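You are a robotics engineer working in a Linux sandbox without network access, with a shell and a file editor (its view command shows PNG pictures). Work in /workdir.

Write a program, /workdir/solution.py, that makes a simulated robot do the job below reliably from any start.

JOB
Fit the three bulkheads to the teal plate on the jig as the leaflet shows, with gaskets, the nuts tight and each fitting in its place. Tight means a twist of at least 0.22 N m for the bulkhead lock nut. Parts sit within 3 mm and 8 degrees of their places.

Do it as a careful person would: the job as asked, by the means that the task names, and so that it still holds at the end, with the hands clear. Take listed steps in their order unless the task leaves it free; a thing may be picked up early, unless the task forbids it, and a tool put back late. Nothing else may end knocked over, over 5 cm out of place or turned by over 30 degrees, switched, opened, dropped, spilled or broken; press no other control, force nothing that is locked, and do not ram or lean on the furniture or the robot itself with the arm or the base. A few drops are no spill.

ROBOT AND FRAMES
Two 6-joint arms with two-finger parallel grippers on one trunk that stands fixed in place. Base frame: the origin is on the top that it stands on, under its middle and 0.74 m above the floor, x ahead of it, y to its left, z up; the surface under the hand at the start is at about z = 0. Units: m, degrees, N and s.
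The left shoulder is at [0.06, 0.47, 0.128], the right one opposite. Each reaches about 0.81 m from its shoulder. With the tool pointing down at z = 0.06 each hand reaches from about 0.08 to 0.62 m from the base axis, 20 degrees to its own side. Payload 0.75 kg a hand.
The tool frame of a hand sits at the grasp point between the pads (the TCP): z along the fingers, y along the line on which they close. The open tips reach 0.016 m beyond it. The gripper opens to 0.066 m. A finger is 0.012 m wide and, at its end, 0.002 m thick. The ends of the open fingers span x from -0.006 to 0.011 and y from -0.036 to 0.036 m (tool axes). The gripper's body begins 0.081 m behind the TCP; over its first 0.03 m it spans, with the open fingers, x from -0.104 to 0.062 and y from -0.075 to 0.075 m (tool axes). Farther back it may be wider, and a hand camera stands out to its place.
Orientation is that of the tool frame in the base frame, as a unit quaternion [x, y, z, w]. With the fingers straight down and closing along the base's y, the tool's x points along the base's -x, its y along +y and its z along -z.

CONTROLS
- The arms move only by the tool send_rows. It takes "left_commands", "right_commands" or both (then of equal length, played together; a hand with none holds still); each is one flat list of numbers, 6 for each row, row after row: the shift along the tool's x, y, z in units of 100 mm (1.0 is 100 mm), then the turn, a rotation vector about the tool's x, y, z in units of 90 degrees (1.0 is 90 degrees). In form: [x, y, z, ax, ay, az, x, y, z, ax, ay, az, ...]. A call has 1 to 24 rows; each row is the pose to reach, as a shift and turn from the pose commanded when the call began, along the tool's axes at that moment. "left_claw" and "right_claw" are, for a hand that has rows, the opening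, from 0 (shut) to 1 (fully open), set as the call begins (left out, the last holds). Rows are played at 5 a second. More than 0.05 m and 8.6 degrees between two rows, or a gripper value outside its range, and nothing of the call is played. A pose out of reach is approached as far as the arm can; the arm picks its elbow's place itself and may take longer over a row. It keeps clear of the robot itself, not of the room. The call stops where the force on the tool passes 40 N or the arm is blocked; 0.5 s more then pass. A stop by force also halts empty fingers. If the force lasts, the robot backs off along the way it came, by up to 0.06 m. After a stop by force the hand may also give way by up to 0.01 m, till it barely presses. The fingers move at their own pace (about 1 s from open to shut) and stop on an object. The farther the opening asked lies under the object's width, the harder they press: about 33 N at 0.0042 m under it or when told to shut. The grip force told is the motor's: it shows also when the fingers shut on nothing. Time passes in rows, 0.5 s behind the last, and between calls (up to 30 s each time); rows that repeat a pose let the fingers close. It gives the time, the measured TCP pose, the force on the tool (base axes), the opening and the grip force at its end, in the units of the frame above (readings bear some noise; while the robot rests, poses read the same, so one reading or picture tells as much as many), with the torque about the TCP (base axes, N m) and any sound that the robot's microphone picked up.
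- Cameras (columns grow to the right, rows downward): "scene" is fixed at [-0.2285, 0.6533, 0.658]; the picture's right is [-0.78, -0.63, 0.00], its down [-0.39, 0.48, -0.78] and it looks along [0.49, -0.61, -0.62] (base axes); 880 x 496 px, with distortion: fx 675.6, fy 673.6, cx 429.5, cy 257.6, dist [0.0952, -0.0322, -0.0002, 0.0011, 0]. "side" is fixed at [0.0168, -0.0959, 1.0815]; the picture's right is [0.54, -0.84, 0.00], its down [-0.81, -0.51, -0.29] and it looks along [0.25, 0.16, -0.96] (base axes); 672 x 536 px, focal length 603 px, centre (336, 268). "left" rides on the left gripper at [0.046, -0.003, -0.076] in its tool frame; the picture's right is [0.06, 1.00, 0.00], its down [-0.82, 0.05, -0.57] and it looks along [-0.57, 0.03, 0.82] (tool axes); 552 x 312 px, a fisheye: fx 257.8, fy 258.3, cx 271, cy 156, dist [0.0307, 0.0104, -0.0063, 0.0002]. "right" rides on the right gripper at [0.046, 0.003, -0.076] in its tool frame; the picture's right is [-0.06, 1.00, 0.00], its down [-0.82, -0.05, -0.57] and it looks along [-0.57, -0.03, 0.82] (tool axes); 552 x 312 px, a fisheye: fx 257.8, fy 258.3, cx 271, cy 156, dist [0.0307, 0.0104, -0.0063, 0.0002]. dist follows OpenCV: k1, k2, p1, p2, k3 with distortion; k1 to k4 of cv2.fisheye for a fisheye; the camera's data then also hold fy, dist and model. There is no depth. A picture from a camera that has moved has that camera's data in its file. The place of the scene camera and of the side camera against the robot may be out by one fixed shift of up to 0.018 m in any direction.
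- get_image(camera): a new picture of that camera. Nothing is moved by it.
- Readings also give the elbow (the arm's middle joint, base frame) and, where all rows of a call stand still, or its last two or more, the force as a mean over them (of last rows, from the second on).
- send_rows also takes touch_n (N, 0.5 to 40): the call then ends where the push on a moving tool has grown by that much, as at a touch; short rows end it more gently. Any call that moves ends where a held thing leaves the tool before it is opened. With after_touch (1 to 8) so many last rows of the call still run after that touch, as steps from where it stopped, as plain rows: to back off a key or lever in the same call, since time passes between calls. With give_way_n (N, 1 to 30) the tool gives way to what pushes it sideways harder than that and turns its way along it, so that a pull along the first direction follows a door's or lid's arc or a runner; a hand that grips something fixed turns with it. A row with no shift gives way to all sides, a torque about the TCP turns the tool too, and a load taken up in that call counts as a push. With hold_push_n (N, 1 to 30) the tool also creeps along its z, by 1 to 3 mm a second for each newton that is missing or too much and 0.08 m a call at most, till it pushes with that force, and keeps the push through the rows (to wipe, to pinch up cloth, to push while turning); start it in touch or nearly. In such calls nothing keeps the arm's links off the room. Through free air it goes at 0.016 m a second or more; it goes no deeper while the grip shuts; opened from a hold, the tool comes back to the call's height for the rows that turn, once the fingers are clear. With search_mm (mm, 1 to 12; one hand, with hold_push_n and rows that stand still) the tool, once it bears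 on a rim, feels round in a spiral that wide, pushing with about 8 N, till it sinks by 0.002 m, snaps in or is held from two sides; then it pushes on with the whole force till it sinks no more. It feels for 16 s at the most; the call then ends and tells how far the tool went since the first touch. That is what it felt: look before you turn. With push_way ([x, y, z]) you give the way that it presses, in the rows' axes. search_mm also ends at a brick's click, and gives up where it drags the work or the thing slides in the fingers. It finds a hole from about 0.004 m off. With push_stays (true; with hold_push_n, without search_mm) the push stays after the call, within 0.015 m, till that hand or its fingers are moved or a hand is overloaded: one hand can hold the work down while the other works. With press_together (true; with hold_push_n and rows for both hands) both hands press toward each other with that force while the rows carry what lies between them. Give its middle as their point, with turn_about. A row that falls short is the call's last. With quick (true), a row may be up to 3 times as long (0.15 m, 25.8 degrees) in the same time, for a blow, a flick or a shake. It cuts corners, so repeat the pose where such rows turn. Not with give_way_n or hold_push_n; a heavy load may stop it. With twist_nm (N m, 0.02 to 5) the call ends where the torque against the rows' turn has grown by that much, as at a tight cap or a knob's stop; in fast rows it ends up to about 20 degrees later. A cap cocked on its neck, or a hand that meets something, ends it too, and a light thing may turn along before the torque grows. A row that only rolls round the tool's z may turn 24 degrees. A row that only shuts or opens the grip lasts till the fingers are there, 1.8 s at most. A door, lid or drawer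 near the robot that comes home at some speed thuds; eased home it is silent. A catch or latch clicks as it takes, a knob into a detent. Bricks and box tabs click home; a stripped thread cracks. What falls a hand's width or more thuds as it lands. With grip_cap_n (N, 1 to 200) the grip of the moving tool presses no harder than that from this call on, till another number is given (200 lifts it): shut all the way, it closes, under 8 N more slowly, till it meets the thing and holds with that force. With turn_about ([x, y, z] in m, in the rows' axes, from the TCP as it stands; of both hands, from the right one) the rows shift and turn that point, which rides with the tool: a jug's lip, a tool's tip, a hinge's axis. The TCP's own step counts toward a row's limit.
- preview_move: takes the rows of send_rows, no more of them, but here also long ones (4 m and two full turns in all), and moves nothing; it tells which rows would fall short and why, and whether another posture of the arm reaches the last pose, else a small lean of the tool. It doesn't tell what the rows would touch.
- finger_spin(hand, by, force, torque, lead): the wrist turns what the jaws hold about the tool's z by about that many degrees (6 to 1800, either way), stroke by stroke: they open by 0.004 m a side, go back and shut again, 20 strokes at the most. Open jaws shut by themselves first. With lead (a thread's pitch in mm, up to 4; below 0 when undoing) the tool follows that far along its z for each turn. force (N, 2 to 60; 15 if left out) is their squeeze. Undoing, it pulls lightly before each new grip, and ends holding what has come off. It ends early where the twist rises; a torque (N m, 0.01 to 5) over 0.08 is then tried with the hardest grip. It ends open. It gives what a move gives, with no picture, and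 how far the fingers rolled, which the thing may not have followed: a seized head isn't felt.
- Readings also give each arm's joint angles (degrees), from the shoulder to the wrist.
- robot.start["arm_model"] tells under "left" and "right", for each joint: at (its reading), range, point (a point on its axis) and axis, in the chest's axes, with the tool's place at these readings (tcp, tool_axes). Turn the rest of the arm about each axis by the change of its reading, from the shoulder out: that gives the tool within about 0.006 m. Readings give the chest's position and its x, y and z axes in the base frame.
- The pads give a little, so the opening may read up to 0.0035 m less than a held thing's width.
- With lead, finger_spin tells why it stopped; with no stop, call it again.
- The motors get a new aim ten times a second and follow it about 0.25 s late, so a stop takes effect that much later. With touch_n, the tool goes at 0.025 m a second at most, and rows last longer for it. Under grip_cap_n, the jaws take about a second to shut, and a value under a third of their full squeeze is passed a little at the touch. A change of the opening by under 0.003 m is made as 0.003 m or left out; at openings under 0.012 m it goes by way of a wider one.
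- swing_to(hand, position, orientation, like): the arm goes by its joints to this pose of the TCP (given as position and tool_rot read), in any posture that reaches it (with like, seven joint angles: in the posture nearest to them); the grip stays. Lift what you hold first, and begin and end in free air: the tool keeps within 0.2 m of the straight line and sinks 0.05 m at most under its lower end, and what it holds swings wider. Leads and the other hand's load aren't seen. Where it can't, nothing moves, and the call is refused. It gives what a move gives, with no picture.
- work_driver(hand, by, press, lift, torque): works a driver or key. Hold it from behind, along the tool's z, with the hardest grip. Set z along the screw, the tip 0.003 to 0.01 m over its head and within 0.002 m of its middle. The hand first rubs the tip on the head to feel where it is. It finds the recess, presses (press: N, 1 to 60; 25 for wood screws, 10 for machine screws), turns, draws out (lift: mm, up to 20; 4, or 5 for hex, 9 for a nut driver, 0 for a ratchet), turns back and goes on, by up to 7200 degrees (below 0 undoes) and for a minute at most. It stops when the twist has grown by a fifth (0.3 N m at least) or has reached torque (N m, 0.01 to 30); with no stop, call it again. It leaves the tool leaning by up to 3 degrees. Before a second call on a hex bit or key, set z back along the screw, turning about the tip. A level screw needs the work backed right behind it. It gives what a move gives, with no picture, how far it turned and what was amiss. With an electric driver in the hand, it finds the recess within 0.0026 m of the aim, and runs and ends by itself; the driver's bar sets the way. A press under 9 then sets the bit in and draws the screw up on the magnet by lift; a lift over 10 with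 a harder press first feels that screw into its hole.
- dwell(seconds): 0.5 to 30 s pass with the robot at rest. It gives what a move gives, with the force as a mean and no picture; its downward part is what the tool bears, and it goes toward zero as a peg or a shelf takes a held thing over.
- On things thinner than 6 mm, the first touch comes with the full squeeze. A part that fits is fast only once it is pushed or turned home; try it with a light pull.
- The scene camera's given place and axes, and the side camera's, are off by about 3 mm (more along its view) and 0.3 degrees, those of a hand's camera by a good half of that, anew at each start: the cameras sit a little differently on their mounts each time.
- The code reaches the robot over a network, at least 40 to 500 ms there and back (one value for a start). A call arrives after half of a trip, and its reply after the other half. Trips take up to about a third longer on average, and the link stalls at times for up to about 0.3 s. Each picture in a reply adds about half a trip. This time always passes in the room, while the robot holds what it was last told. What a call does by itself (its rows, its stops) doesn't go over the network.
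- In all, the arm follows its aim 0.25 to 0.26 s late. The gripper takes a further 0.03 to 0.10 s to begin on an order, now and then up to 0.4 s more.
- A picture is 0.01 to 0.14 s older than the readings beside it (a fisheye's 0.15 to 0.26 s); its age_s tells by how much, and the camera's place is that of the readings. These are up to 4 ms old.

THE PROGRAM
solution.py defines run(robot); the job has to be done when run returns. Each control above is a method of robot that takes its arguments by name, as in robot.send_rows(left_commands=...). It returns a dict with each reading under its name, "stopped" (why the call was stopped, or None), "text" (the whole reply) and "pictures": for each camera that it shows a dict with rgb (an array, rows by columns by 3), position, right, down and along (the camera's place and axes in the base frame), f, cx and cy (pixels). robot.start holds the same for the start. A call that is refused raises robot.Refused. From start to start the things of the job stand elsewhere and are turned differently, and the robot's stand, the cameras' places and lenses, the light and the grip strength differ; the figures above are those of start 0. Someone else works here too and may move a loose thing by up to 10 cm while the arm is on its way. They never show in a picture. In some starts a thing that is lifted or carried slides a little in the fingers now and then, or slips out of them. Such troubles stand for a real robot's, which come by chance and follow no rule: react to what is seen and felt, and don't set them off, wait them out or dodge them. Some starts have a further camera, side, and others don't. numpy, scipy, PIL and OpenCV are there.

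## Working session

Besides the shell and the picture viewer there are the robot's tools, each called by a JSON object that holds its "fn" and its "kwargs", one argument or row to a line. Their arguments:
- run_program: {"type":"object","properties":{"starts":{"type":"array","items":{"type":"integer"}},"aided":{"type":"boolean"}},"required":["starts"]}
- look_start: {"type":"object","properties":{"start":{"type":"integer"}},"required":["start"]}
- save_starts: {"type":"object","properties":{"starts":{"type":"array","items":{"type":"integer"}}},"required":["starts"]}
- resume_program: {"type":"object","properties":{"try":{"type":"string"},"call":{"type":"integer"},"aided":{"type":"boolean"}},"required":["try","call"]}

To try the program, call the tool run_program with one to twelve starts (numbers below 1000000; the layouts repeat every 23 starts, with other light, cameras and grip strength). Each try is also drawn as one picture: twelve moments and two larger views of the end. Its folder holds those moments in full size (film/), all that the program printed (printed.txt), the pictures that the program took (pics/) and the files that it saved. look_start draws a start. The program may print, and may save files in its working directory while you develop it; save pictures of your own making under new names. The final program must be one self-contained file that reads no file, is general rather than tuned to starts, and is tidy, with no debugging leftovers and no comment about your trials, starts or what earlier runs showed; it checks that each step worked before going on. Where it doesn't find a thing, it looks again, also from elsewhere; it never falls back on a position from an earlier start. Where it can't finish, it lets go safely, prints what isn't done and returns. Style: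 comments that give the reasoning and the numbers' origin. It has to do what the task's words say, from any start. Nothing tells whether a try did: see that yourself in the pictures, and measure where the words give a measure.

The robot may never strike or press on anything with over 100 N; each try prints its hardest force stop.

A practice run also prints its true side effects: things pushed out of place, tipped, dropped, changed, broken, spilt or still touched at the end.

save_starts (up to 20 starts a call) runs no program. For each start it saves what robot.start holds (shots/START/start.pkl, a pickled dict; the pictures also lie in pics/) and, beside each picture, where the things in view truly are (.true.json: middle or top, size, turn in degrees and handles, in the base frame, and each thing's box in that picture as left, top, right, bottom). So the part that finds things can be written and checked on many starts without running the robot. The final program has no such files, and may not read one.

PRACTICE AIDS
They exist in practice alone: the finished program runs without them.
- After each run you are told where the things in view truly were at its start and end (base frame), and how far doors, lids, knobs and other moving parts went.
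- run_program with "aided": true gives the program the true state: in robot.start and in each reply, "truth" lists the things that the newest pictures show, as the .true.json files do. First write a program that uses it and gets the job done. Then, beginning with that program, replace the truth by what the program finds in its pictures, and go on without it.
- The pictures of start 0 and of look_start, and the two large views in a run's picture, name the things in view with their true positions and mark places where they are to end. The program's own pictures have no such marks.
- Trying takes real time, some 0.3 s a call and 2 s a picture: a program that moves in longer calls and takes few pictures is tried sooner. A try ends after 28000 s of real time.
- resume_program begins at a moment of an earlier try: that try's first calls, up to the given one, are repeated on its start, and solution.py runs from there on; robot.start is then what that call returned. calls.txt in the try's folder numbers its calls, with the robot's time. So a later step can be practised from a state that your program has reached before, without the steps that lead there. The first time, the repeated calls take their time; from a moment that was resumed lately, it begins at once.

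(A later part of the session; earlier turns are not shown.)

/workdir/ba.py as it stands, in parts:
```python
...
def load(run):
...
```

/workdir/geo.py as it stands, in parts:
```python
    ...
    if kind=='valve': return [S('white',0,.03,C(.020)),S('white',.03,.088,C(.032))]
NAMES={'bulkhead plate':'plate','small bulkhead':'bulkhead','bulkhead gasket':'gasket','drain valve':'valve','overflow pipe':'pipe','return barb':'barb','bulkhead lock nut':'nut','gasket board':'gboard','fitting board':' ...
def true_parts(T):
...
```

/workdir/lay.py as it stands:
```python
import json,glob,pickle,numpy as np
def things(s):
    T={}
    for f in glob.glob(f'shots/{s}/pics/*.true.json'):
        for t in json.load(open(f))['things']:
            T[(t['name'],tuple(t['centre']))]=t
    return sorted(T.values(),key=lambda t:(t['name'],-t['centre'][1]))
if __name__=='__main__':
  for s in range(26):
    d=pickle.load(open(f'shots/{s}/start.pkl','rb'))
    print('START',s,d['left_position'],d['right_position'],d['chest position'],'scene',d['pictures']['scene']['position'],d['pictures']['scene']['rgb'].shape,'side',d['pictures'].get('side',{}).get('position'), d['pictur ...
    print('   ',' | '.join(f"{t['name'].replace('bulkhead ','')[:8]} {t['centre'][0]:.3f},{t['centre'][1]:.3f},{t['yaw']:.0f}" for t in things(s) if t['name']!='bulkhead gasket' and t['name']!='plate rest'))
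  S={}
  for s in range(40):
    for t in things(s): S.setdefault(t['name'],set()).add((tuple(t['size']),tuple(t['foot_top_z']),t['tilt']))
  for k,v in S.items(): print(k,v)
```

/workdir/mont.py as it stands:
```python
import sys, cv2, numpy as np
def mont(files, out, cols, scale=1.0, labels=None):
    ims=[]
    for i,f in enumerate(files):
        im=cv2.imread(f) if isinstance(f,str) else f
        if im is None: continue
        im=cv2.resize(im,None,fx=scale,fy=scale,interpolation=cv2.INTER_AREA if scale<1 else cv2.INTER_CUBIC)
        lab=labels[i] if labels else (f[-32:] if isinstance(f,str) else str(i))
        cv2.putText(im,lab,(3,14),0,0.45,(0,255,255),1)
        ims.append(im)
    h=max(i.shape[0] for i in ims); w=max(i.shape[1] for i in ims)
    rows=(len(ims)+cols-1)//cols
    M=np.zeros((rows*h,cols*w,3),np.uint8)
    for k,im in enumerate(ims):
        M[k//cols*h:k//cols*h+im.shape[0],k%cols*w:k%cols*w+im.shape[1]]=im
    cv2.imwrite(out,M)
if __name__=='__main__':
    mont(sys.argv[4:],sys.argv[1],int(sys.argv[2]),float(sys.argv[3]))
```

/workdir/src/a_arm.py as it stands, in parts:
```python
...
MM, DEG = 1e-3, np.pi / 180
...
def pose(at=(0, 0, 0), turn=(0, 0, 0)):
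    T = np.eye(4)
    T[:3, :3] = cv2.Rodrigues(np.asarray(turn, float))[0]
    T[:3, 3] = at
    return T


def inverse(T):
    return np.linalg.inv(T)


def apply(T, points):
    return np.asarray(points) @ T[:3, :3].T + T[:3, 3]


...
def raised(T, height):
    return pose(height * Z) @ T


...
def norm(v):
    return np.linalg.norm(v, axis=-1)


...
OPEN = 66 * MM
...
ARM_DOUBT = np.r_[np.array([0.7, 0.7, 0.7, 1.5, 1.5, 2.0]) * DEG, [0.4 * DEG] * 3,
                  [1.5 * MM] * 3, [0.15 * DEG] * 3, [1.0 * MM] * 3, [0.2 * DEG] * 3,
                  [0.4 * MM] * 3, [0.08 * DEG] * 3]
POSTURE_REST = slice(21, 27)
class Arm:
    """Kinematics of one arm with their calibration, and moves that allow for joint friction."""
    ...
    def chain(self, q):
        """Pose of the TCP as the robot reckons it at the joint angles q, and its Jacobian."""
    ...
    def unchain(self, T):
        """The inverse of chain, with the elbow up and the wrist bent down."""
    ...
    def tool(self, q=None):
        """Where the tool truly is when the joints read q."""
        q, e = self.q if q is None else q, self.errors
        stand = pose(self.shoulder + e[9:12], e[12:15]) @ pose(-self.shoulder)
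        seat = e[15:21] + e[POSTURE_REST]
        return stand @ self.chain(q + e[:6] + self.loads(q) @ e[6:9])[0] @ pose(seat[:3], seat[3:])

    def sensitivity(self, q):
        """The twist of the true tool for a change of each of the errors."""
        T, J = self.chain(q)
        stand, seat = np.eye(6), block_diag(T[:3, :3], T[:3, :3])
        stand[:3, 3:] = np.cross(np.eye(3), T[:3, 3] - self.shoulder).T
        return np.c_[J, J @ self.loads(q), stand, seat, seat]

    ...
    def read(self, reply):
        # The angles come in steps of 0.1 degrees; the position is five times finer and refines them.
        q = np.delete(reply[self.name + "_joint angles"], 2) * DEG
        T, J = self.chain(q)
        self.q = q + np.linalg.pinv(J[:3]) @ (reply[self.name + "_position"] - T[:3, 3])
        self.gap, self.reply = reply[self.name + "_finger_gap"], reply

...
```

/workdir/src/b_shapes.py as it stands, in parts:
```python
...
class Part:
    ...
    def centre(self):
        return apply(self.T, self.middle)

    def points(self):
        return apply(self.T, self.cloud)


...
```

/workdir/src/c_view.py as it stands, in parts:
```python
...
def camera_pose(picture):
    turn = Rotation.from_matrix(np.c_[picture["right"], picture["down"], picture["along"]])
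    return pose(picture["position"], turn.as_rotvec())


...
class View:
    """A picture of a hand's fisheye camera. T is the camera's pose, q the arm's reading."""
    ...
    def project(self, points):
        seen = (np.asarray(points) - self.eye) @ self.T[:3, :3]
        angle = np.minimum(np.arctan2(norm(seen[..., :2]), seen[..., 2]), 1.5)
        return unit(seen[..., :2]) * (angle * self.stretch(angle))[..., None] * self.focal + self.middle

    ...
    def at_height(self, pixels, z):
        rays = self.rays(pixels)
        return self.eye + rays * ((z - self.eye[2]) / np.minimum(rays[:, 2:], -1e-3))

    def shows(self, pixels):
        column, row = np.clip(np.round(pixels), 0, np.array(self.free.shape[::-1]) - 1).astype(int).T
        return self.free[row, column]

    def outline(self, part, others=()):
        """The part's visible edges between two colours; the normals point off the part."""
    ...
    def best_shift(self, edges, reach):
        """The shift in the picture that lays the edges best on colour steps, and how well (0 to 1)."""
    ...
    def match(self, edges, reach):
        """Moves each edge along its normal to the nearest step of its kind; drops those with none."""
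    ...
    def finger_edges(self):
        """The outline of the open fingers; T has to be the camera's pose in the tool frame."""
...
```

```bash
cd /workdir && cat > t4.py <<'E'
import pickle,numpy as np,glob
np.set_printoptions(precision=2,suppress=True,linewidth=170)
D=np.pi/180;A=[]
for i,f in enumerate(sorted(glob.glob('runs/010_*/steps.pkl'))):
    for s in pickle.load(open(f,'rb')):
        if s is None:
            if i<2: print()
            continue
        A.append(np.r_[s[0],s[1]]/D)
        if i<2: print('want',s[0]/D,'got',s[1]/D,'err',s[3][:3]*1e3)
A=np.array(A)
for j in range(6):
    z=A[:,j]==0;p=A[:,j]>0;n=A[:,j]<0
    print(j,'idle',z.sum(),A[z,6+j].mean().round(2),A[z,6+j].std().round(2),'pos',p.sum(),(A[p,6+j]-A[p,j]).mean().round(2),(A[p,6+j]-A[p,j]).std().round(2),'neg',n.sum(),(A[n,6+j]-A[n,j]).mean().round(2),(A[n,6+j]-A[n,j]).std().round(2))
E
python3 t4.py 2>/dev/null
```

```text
want [-0.19  2.76  0.    0.    0.3  -0.26] got [-0.1   2.54  0.03 -0.    0.47  0.  ] err [-1.12  1.03  1.83]
want [-0.12 -2.22  4.04  0.09 -4.39 -0.3 ] got [-0.19 -2.11  4.26  0.   -4.54 -0.6 ] err [ 0.8   0.65 -2.1 ]
want [ 0.11 -0.24  0.    0.   -0.07  0.35] got [ 0.12 -0.14 -0.01 -0.13 -0.04  0.5 ] err [ 0.4   0.28 -0.8 ]
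want [ 0.05 -0.09  0.    0.    0.    0.  ] got [ 0.14 -0.04 -0.03  0.12 -0.01  0.1 ] err [-1.14 -0.48 -0.3 ]
want [-0.14  0.    0.    0.    0.   -0.25] got [-0.07 -0.03 -0.03  0.01  0.08 -0.1 ] err [-0.65 -0.07  0.1 ]
want [-0.07  0.    0.    0.   -0.04  0.  ] got [-0.11  0.   -0.05 -0.01  0.   -0.1 ] err [0.36 0.11 0.3 ]
want [0.04 0.   0.   0.   0.   0.  ] got [ 0.01  0.02 -0.09  0.    0.1   0.  ] err [0.25 0.13 0.6 ]

want [-0.18  3.    0.    0.    0.16  0.  ] got [-0.14  3.11 -0.1  -0.11  0.39 -0.2 ] err [-0.37 -1.15 -0.37]
want [-0.09 -2.26  3.69  0.2  -4.01  0.21] got [-0.21 -2.12  3.73  0.4  -4.06  0.2 ] err [ 0.27 -0.08 -1.5 ]
want [ 0.03 -0.17  0.    0.    0.    0.  ] got [ 0.2  -0.26 -0.02 -0.   -0.04  0.1 ] err [-1.27  0.78  0.9 ]
want [-0.17  0.1   0.    0.    0.07  0.  ] got [-0.23 -0.01  0.01 -0.11  0.01 -0.2 ] err [ 0.98 -0.15  0.9 ]
want [0.11 0.1  0.   0.   0.05 0.  ] got [ 0.03 -0.02  0.11  0.01 -0.08  0.  ] err [ 0.67 -0.15  0.5 ]
want [0.08 0.   0.   0.   0.   0.  ] got [ 0.01 -0.01  0.    0.    0.01  0.  ] err [ 0.57 -0.15  0.6 ]
want [0.07 0.   0.   0.   0.   0.  ] got [-0.   -0.   -0.05  0.    0.05  0.  ] err [ 0.57 -0.15  0.9 ]
want [0.07 0.1  0.   0.   0.   0.  ] got [ 0.06  0.03 -0.01 -0.11 -0.03  0.  ] err [0.53 0.04 0.7 ]
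want [0.06 0.08 0.   0.   0.05 0.  ] got [ 0.08  0.37 -0.08  0.03  0.33 -0.1 ] err [-0.6  -0.66 -2.1 ]
want [-0.04 -0.24  0.    0.   -0.2   0.  ] got [-0.   -0.05 -0.18 -0.   -0.31 -0.1 ] err [ 0.1  1.2 -0.7]
want [-0.04 -0.08  0.    0.    0.29  0.3 ] got [-0.02 -0.06 -0.02 -0.01  0.42  0.3 ] err [-0.26 -0.37 -0.1 ]
want [-0.01  0.    0.    0.   -0.11  0.  ] got [-0.08 -0.01 -0.18  0.01  0.02 -0.1 ] err [0.57 0.01 0.9 ]

want [-0.18  3.03  0.    0.    0.42 -0.3 ] got [-0.29  3.03 -0.   -0.09  0.58 -0.5 ] err [0.72 1.69 0.14]
want [ 0.1  -2.56  4.28  0.1  -4.62  0.19] got [ 0.13 -2.68  4.46  0.21 -4.76  0.1 ] err [-0.75 -0.11  0.1 ]
want [-0.09  0.    0.    0.   -0.04  0.  ] got [-0.14 -0.04 -0.05  0.08 -0.02 -0.1 ] err [ 0.23 -0.08  0.7 ]

want [-0.19  2.96  0.    0.    0.03 -0.2 ] got [-0.23  2.77  0.01  0.09  0.07 -0.1 ] err [-0.25 -0.77  1.62]
want [ 0.14 -1.97  3.59 -0.29 -3.81 -0.02] got [ 0.   -1.92  3.53 -0.2  -3.66 -0.1 ] err [ 0.62 -0.6  -0.1 ]
want [ 0.09  0.    0.    0.   -0.09  0.  ] got [ 0.17 -0.01 -0.02  0.09 -0.31  0.  ] err [-0.66  1.29  0.1 ]
want [-0.12  0.    0.    0.    0.25  0.  ] got [-0.17  0.04  0.15  0.01  0.04 -0.1 ] err [ 0.39  0.08 -1.  ]
want [ 0.04 -0.11  0.    0.    0.06  0.  ] got [ 0.1  -0.35  0.12 -0.   -0.26  0.  ] err [-0.22  0.92  1.4 ]
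want [-0.06  0.16  0.    0.    0.19  0.  ] got [-0.02  0.28  0.12  0.09 -0.02  0.  ] err [-0.53  0.55 -1.7 ]
want [-0.08 -0.19  0.    0.    0.09  0.  ] got [-0.08 -0.06  0.11  0.01 -0.16  0.  ] err [ 0.19  0.51 -1.7 ]
want [ 0.   -0.19  0.    0.    0.14  0.  ] got [ 0.02 -0.03 -0.01  0.01  0.4   0.  ] err [-0.58 -0.87 -1.4 ]
want [-0.03 -0.16  0.    0.   -0.25  0.  ] got [ 0.   -0.03 -0.19  0.   -0.23  0.  ] err [-0.    0.75 -0.1 ]
want [-0.03  0.    0.    0.    0.18  0.  ] got [-0.08  0.01 -0.02  0.11  0.27 -0.1 ] err [-0.1  -0.26 -0.1 ]

0 idle 10 -0.02 0.05 pos 55 0.0 0.09 neg 59 -0.02 0.06
1 idle 35 -0.01 0.02 pos 41 -0.04 0.13 neg 48 -0.02 0.19
2 idle 106 0.04 0.16 pos 16 0.08 0.21 neg 2 0.26 0.05
3 idle 106 0.02 0.06 pos 5 0.07 0.1 neg 13 -0.07 0.1
4 idle 18 -0.02 0.14 pos 48 0.05 0.19 neg 58 -0.05 0.18
5 idle 82 -0.03 0.07 pos 20 0.0 0.17 neg 22 0.0 0.18
```

```bash
cd /workdir && cat > src/d_scene.py <<'E'


# ---------------------------------------------------------------- what lies where

COUNT = dict(bulkhead=3, gasket=3, plate=1, nut=3, barb=1, pipe=1, valve=1)
FITTINGS = ("valve", "pipe", "barb")  # from left to right, as the leaflet shows them from above
# Blobs of these colours hint at these kinds.
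HINTS = ((("teal",), ("plate",)), (("blue",), ("pipe",)), (("red",), ("gasket", "valve")),
         (("black", "grey"), ("bulkhead", "nut", "barb")), (("white",), ("valve",)))
# Heights (mm) of what a thing may lie on: its rest or board, or the table.
LEVELS = dict(gasket=(17, 0), plate=(20, 0))
# Headings to try for a standing part; round ones need one.
HEADINGS = dict(jig=range(-110, -69, 4), bulkhead=(0, 20, 40), plate=range(0, 180, 6), valve=range(0, 360, 30))
# Other ways to rest, as the axis' angle from upright and a spin about the axis. They follow from
# the shapes: two rims touch the table, or the valve's body and an edge of its handle, or its handle alone.
TOPPLED = dict(pipe=((86.6, 0),), barb=((90, 0), (80, 0), (101, 0)), valve=((90, 67), (90, -67), (90, 0)),
               bulkhead=((108, 0), (180, 0), (180, 30)), nut=((105, 0), (180, 0)))


def upright(part):
    return part.T[2, 2] > np.cos(25 * DEG)


def looseness(part):
    """How far (one sigma) a part that lies about may be from where it is thought to be."""
    if part.kind in FITTINGS and upright(part):  # on the table or on the 8 mm board
        return np.array([20 * MM, 20 * MM, 4 * MM, 0.2 * DEG, 0.2 * DEG, 20 * DEG])
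    if abs(part.T[2, 2]) < 0.9:
        return np.array([20 * MM, 20 * MM, 2 * MM, 4 * DEG, 4 * DEG, 20 * DEG])
    return np.array([20 * MM, 20 * MM, 0.2 * MM, 0.2 * DEG, 0.2 * DEG, 20 * DEG])


def in_reach_zone(points):
    """The top in front of the robot, without the arms' and the trunk's feet."""
    x, y = points[..., 0], abs(points[..., 1])
    return (-0.12 < x) & (x < 0.62) & (y < 0.75) & (np.hypot(x - 0.06, y - 0.47) > 0.1) & (np.hypot(x, y) > 0.06)


class Scene:
    """Finds and follows the parts, and calibrates the arms on them as a Kalman filter would."""

    def __init__(self, robot, arms):
        self.robot, self.arms = robot, arms
        self.jig, self.loose, self.built = None, [], []
        # The filter's state: the errors of both arms, then the pose of the jig.
        self.doubt = np.diag(np.r_[ARM_DOUBT, ARM_DOUBT, 0.05, 0.05, 1e-5, 1e-5, 1e-5, 0.2] ** 2)
        for arm in arms:
            picture = robot.start["pictures"][arm.name]
            arm.given_mount = arm.mount = inverse(arm.chain(arm.q)[0]) @ camera_pose(picture)
            self.find_mount(View(picture, arm, arm.q, arm.mount))

    def everything(self):
        return ([self.jig] if self.jig else []) + self.built + self.loose + [arm.held for arm in self.arms if arm.held]

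    @staticmethod
    def find_mount(view):
        """The camera sits up to some millimetres off its given place; the open fingers tell by how much."""
        arm, shift = view.arm, np.zeros(3)
        if arm.mount is not arm.given_mount or view.gap < OPEN - 1 * MM:
            return
        for reach in (9, 6, 4, 2):
            edges = view.finger_edges()
            found = view.match(edges, reach)
            for _ in range(3):
                misfit, slope = view.misfit(found["own"], found)
                weighted = slope.T / (1 + (3 * misfit / reach) ** 2)
                shift += np.linalg.solve(weighted @ slope + np.eye(3) / 0.005 ** 2, weighted @ misfit)
                view.T = pose(shift) @ arm.given_mount
        if (abs(misfit) < 0.5).sum() > 0.75 * len(edges):
            arm.mount = view.T

    def photo(self, arm):
        picture = self.robot.get_image(camera=arm.name)["pictures"][arm.name]
        view = View(picture, arm, arm.unchain(camera_pose(picture) @ inverse(arm.given_mount)), arm.mount)
        self.find_mount(view)
        self.place(view)
        return view

    def block(self, arm):
        return np.arange(len(ARM_DOUBT)) + self.arms.index(arm) * len(ARM_DOUBT)

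    def place(self, view):
        """Gives the view its pose, and forgets the part of the arm's error that was another posture's."""
        arm, rest = view.arm, self.block(view.arm)[POSTURE_REST]
        arm.errors[POSTURE_REST] = self.doubt[rest] = self.doubt[:, rest] = 0
        self.doubt[rest, rest] = ARM_DOUBT[POSTURE_REST] ** 2
        view.T = arm.tool(view.q) @ arm.mount

    def influence(self, view):
        """How the twists of the camera and of the jig depend on the filter's state."""
        lever = np.eye(6)
        lever[:3, 3:] = np.cross(np.eye(3), view.T[:3, :3] @ -inverse(view.arm.mount)[:3, 3]).T
        G = np.zeros((12, len(self.doubt)))
        G[:6, self.block(view.arm)], G[6:, -6:] = lever @ view.arm.sensitivity(view.q), np.eye(6)
        return G

    def learn(self, view, parts):
        """Fits the camera, the jig and the given loose parts together and keeps what that tells."""
        G = self.influence(view)
        before = G @ self.doubt @ G.T
        doubt = block_diag(before, *[np.diag(looseness(part) ** 2) for part in parts])
        twists, after = fit(view, [self.jig] + parts, self.everything(), doubt, (3, 2))
        gain = self.doubt @ G.T @ np.linalg.inv(before)
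        self.doubt -= gain @ (before - after[:12, :12]) @ gain.T
        self.doubt = (self.doubt + self.doubt.T) / 2
        for arm in self.arms:
            arm.errors += gain[self.block(arm)] @ twists[:12]

    def trial(self, view, part, reach, doubt=None):
        """Moves one part to where the picture shows it, if that is within so many pixels.

        Returns its score, and the pose that the camera would best have."""
        G, camera, others = self.influence(view)[:6], view.T, self.everything()
        edges, part.score = view.outline(part, others), 0.0
        if len(edges) >= 12:
            doubt = block_diag(G @ self.doubt @ G.T, np.diag((looseness(part) if doubt is None else doubt) ** 2))
            fit(view, [part], others, doubt, (5, 3, 2), [view.best_shift(edges, reach)[0]])
        camera, view.T = view.T, camera
        return part.score, camera

    def calibrate(self, view):
        """Learns from the jig, if the view shows enough of it. Tells whether it did."""
        jig, camera = self.jig, view.T
        if view.shows(view.project(jig.points())).mean() < 0.2:
            return False
        G = self.influence(view)
        before = G @ self.doubt @ G.T
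        spread = np.sqrt(np.trace(before[3:6, 3:6]) + np.trace(before[6:9, 6:9]) / norm(jig.centre() - view.eye) ** 2)
        edges, T = view.outline(jig, self.everything()), jig.T
        if len(edges) < 40:
            return False
        shift, _ = view.best_shift(edges, np.clip(3 * spread * view.focal[0], 4, 30))
        twists, after = fit(view, [jig], self.everything(), before, (6, 4, 2, 2), [shift])
        if jig.score < 0.6:
            jig.T, view.T = T, camera
            return False
        self.keep(G, before, twists, after)
        return True

    def keep(self, G, before, twists, after):
        gain = self.doubt @ G.T @ np.linalg.inv(before)
        self.doubt -= gain @ (before - after) @ gain.T
        self.doubt = (self.doubt + self.doubt.T) / 2
        for arm in self.arms:
            arm.errors += gain[self.block(arm)] @ twists

    @staticmethod
    def colours(view):
        """Each pixel's nearest colour of the palette, with the table as the white reference."""
        if not hasattr(view, "colours"):
            rows, columns = np.indices(view.free.shape)[:, ::4, ::4].reshape(2, -1)
            on_top = in_reach_zone(view.at_height(np.c_[columns, rows], 0)) & view.free[rows, columns]
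            logs = view.logs[rows, columns][on_top if on_top.sum() > 50 else view.free[rows, columns]]
            table = np.median(logs[logs[:, 2] >= np.percentile(logs[:, 2], 60)], 0)
            off = (view.logs - table + LOG_COLOUR[0])[:, :, None] - LOG_COLOUR.astype(np.float32)
            grey = off.mean(3)
            view.colours = np.where(view.free, ((off ** 2).sum(3) - 2.5 * grey ** 2).argmin(2), -1)
        return view.colours

    def blobs(self, view, colours):
        """Middle (pixels) and area (square metres) of the patches of these colours that no known part explains."""
        mask = np.isin(self.colours(view), [COLOUR[name] for name in colours]).astype(np.uint8)
        for part in self.loose + self.built + ([self.jig] if self.jig and "red" in colours else []):
            hull = cv2.convexHull(view.project(part.points()).round().astype(np.int32))
            if part is self.jig or any(solid.colour in [COLOUR[name] for name in colours] for solid in part.solids):
                cv2.fillConvexPoly(mask, hull, 0)
                cv2.polylines(mask, [hull], True, 0, 5)
        _, _, stats, middles = cv2.connectedComponentsWithStats(mask)
        for pixels, middle in zip(stats[1:, cv2.CC_STAT_AREA], middles[1:]):
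            spot = view.at_height(middle, 0.015)[0]
            distance = norm(spot - view.eye)
            if pixels >= 10 and in_reach_zone(spot) and distance < 0.55:
                yield middle, pixels * (distance / view.focal[0]) ** 2

    @staticmethod
    def guesses(view, kind, colours, middle, toppled):
        """The part in each of its resting poses, with its coloured piece at the blob's middle."""
        if toppled:
            rests = [pose(turn=heading * DEG * Z) @ pose(turn=tilt * DEG * Y) @ pose(turn=spin * DEG * Z)
                     for tilt, spin in TOPPLED.get(kind, ()) for heading in range(0, 360 if tilt < 180 else 1, 20)]
        else:
            rests = [pose(turn=heading * DEG * Z) for heading in HEADINGS.get(kind, (0,))]
        coloured = np.vstack([solid.points for solid in SHAPES[kind] if solid.colour in [COLOUR[name] for name in colours]])
        for rest in rests:
            for level in LEVELS.get(kind, (0,)):
                part = Part(kind, rest)
                part.T = raised(rest, level * MM - part.points()[:, 2].min())
                anchor = apply(part.T, (coloured.min(0) + coloured.max(0)) / 2)
                part.T = pose(view.at_height(middle, anchor[2])[0] - anchor) @ part.T
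                yield part

    def identify(self, view, kinds, colours, middle, area, toppled):
        """The part that explains a blob best, if one does it well."""
        ranked, reach = [], np.clip(0.012 * view.focal[0] / norm(view.at_height(middle, 0.02)[0] - view.eye), 6, 15)
        for kind in kinds:
            for part in self.guesses(view, kind, colours, middle, toppled):
                if not AREAS[kind, colours[0]][0] < area / MM ** 2 < AREAS[kind, colours[0]][1]:
                    break
                edges = view.outline(part)
                if len(edges) >= 20 and view.shows(view.project(part.points())).mean() > 0.75:
                    ranked.append((view.best_shift(edges, reach)[1], part))
        ranked.sort(key=lambda entry: -entry[0])
        best = [part for rating, part in ranked[:3] if rating > 0.35]
        for part in best:
            self.trial(view, part, reach)
        return max(best, key=lambda part: part.score, default=None)


AREAS = {("jig", "orange"): (150, 3000), ("plate", "teal"): (5000, 22000), ("pipe", "blue"): (250, 4000), ("gasket", "red"): (300, 1600),
         ("valve", "red"): (25, 900), ("valve", "white"): (150, 4000), ("bulkhead", "black"): (700, 5000), ("nut", "black"): (400, 5000), ("barb", "black"): (200, 5000)}
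E
cat > dev.py <<'E'
import pickle,types,time,glob,sys,numpy as np,cv2
from mont import mont
from lay import things
np.set_printoptions(precision=2,suppress=True,linewidth=180)
NAMES={'bulkhead plate':'plate','small bulkhead':'bulkhead','bulkhead gasket':'gasket','drain valve':'valve','overflow pipe':'pipe','return barb':'barb','bulkhead lock nut':'nut','bulkhead leaflet':'leaflet','gasket board':'gboard','fitting board':'fboard','plate rest':'rest'}
def truth(s):
    T={(t['name'],tuple(np.round(t['centre'],2))):t for t in things(s%23)+(things(s%23+23) if s%23+23<40 else [])}
    return [(NAMES[t['name']],np.array(t['centre']),t) for t in T.values() if t['name'] in NAMES]
def source(): return ''.join(open(f).read() for f in sorted(glob.glob('/workdir/src/[a-h]_*.py')))
def bgr(view): return np.clip(255*view.light**(1/2.2),0,255).astype(np.uint8)[...,::-1].copy()
def draw(view,parts,others=None,scale=1,text=True):
    im=cv2.resize(bgr(view),None,fx=scale,fy=scale,interpolation=cv2.INTER_CUBIC)
    for p in parts:
        e=view.outline(p,parts if others is None else others)
        for u in e['pixel']: cv2.circle(im,tuple((((u+.5)*scale-.5)*16).astype(int)),10,(0,255,0),-1,cv2.LINE_AA,4)
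        if len(e) and text: cv2.putText(im,f'{p.kind[:3]}{p.score:.2f}',tuple((e['pixel'].mean(0)*scale+[8,0]).astype(int)),0,.4,(255,0,255),1)
    return im
E
cat > t5.py <<'E'
from dev import *
exec(source())
Arm.held=None
PAL=np.array(list(PALETTE.values())+[(0,0,0)],np.uint8)[:,::-1].copy();PAL[8]=255;PAL[2]=(0,160,255);PAL[3]=(0,0,255);PAL[6]=(160,100,120)
ims=[]
for run in sorted(glob.glob('runs/010_*')):
    L=pickle.load(open(run+'/log.pkl','rb'));pics=iter(L[1:]);st=int(run.split('start')[1])
    robot=types.SimpleNamespace(start=L[0][2]);arms=[Arm(robot,h) for h in('left','right')];S=Scene(robot,arms);V=[];t0=time.time();out=[]
    for _,h,r,q,gap in L[1:]:
        a=arms[h=='right'];a.q=q;a.gap=gap;robot.get_image=lambda camera:r
        v=S.photo(a);V.append(v)
        if not S.jig:
            c=[S.identify(v,['jig'],['orange'],m,ar,False) for m,ar in S.blobs(v,['orange'])];c=[p for p in c if p];out.append(str([round(float(p.score),2) for p in c]))
            if c and max(p.score for p in c)>.75: S.jig=max(c,key=lambda p:p.score)
        if S.jig: S.jig.score=0;ok=S.calibrate(v);out.append(f'{S.jig.score:.2f}')
    print(st,' '.join(out),S.jig.T[:2,3]*1e3,[((a.mount-a.given_mount)[:3,3]*1e3).round(1) for a in arms],round(time.time()-t0,1))
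    v=V[11];ims+=[draw(v,[S.jig]),PAL[S.colours(v)]]
    pickle.dump((S.jig.T,),open(run+'/jig.pkl','wb'))
mont(ims,'v/a.png',4,.85)
E
python3 t5.py
```

```text
1 [] [0.58, 0.91] 0.92 0.69 0.88 0.94 0.88 0.00 0.00 0.81 0.61 0.82 0.92 0.80 0.00 [163.45   1.01] [array([ 2.2,  0.4, -0.7]), array([0., 0., 0.])] 0.8Traceback (most recent call last):
  File "/workdir/t5.py", line 16, in <module>
    print(st,' '.join(out),S.jig.T[:2,3]*1e3,[((a.mount-a.given_mount)[:3,3]*1e3).round(1) for a in arms],round(time.time()-t0,1))
                           ^^^^^^^
AttributeError: 'NoneType' object has no attribute 'T'
```

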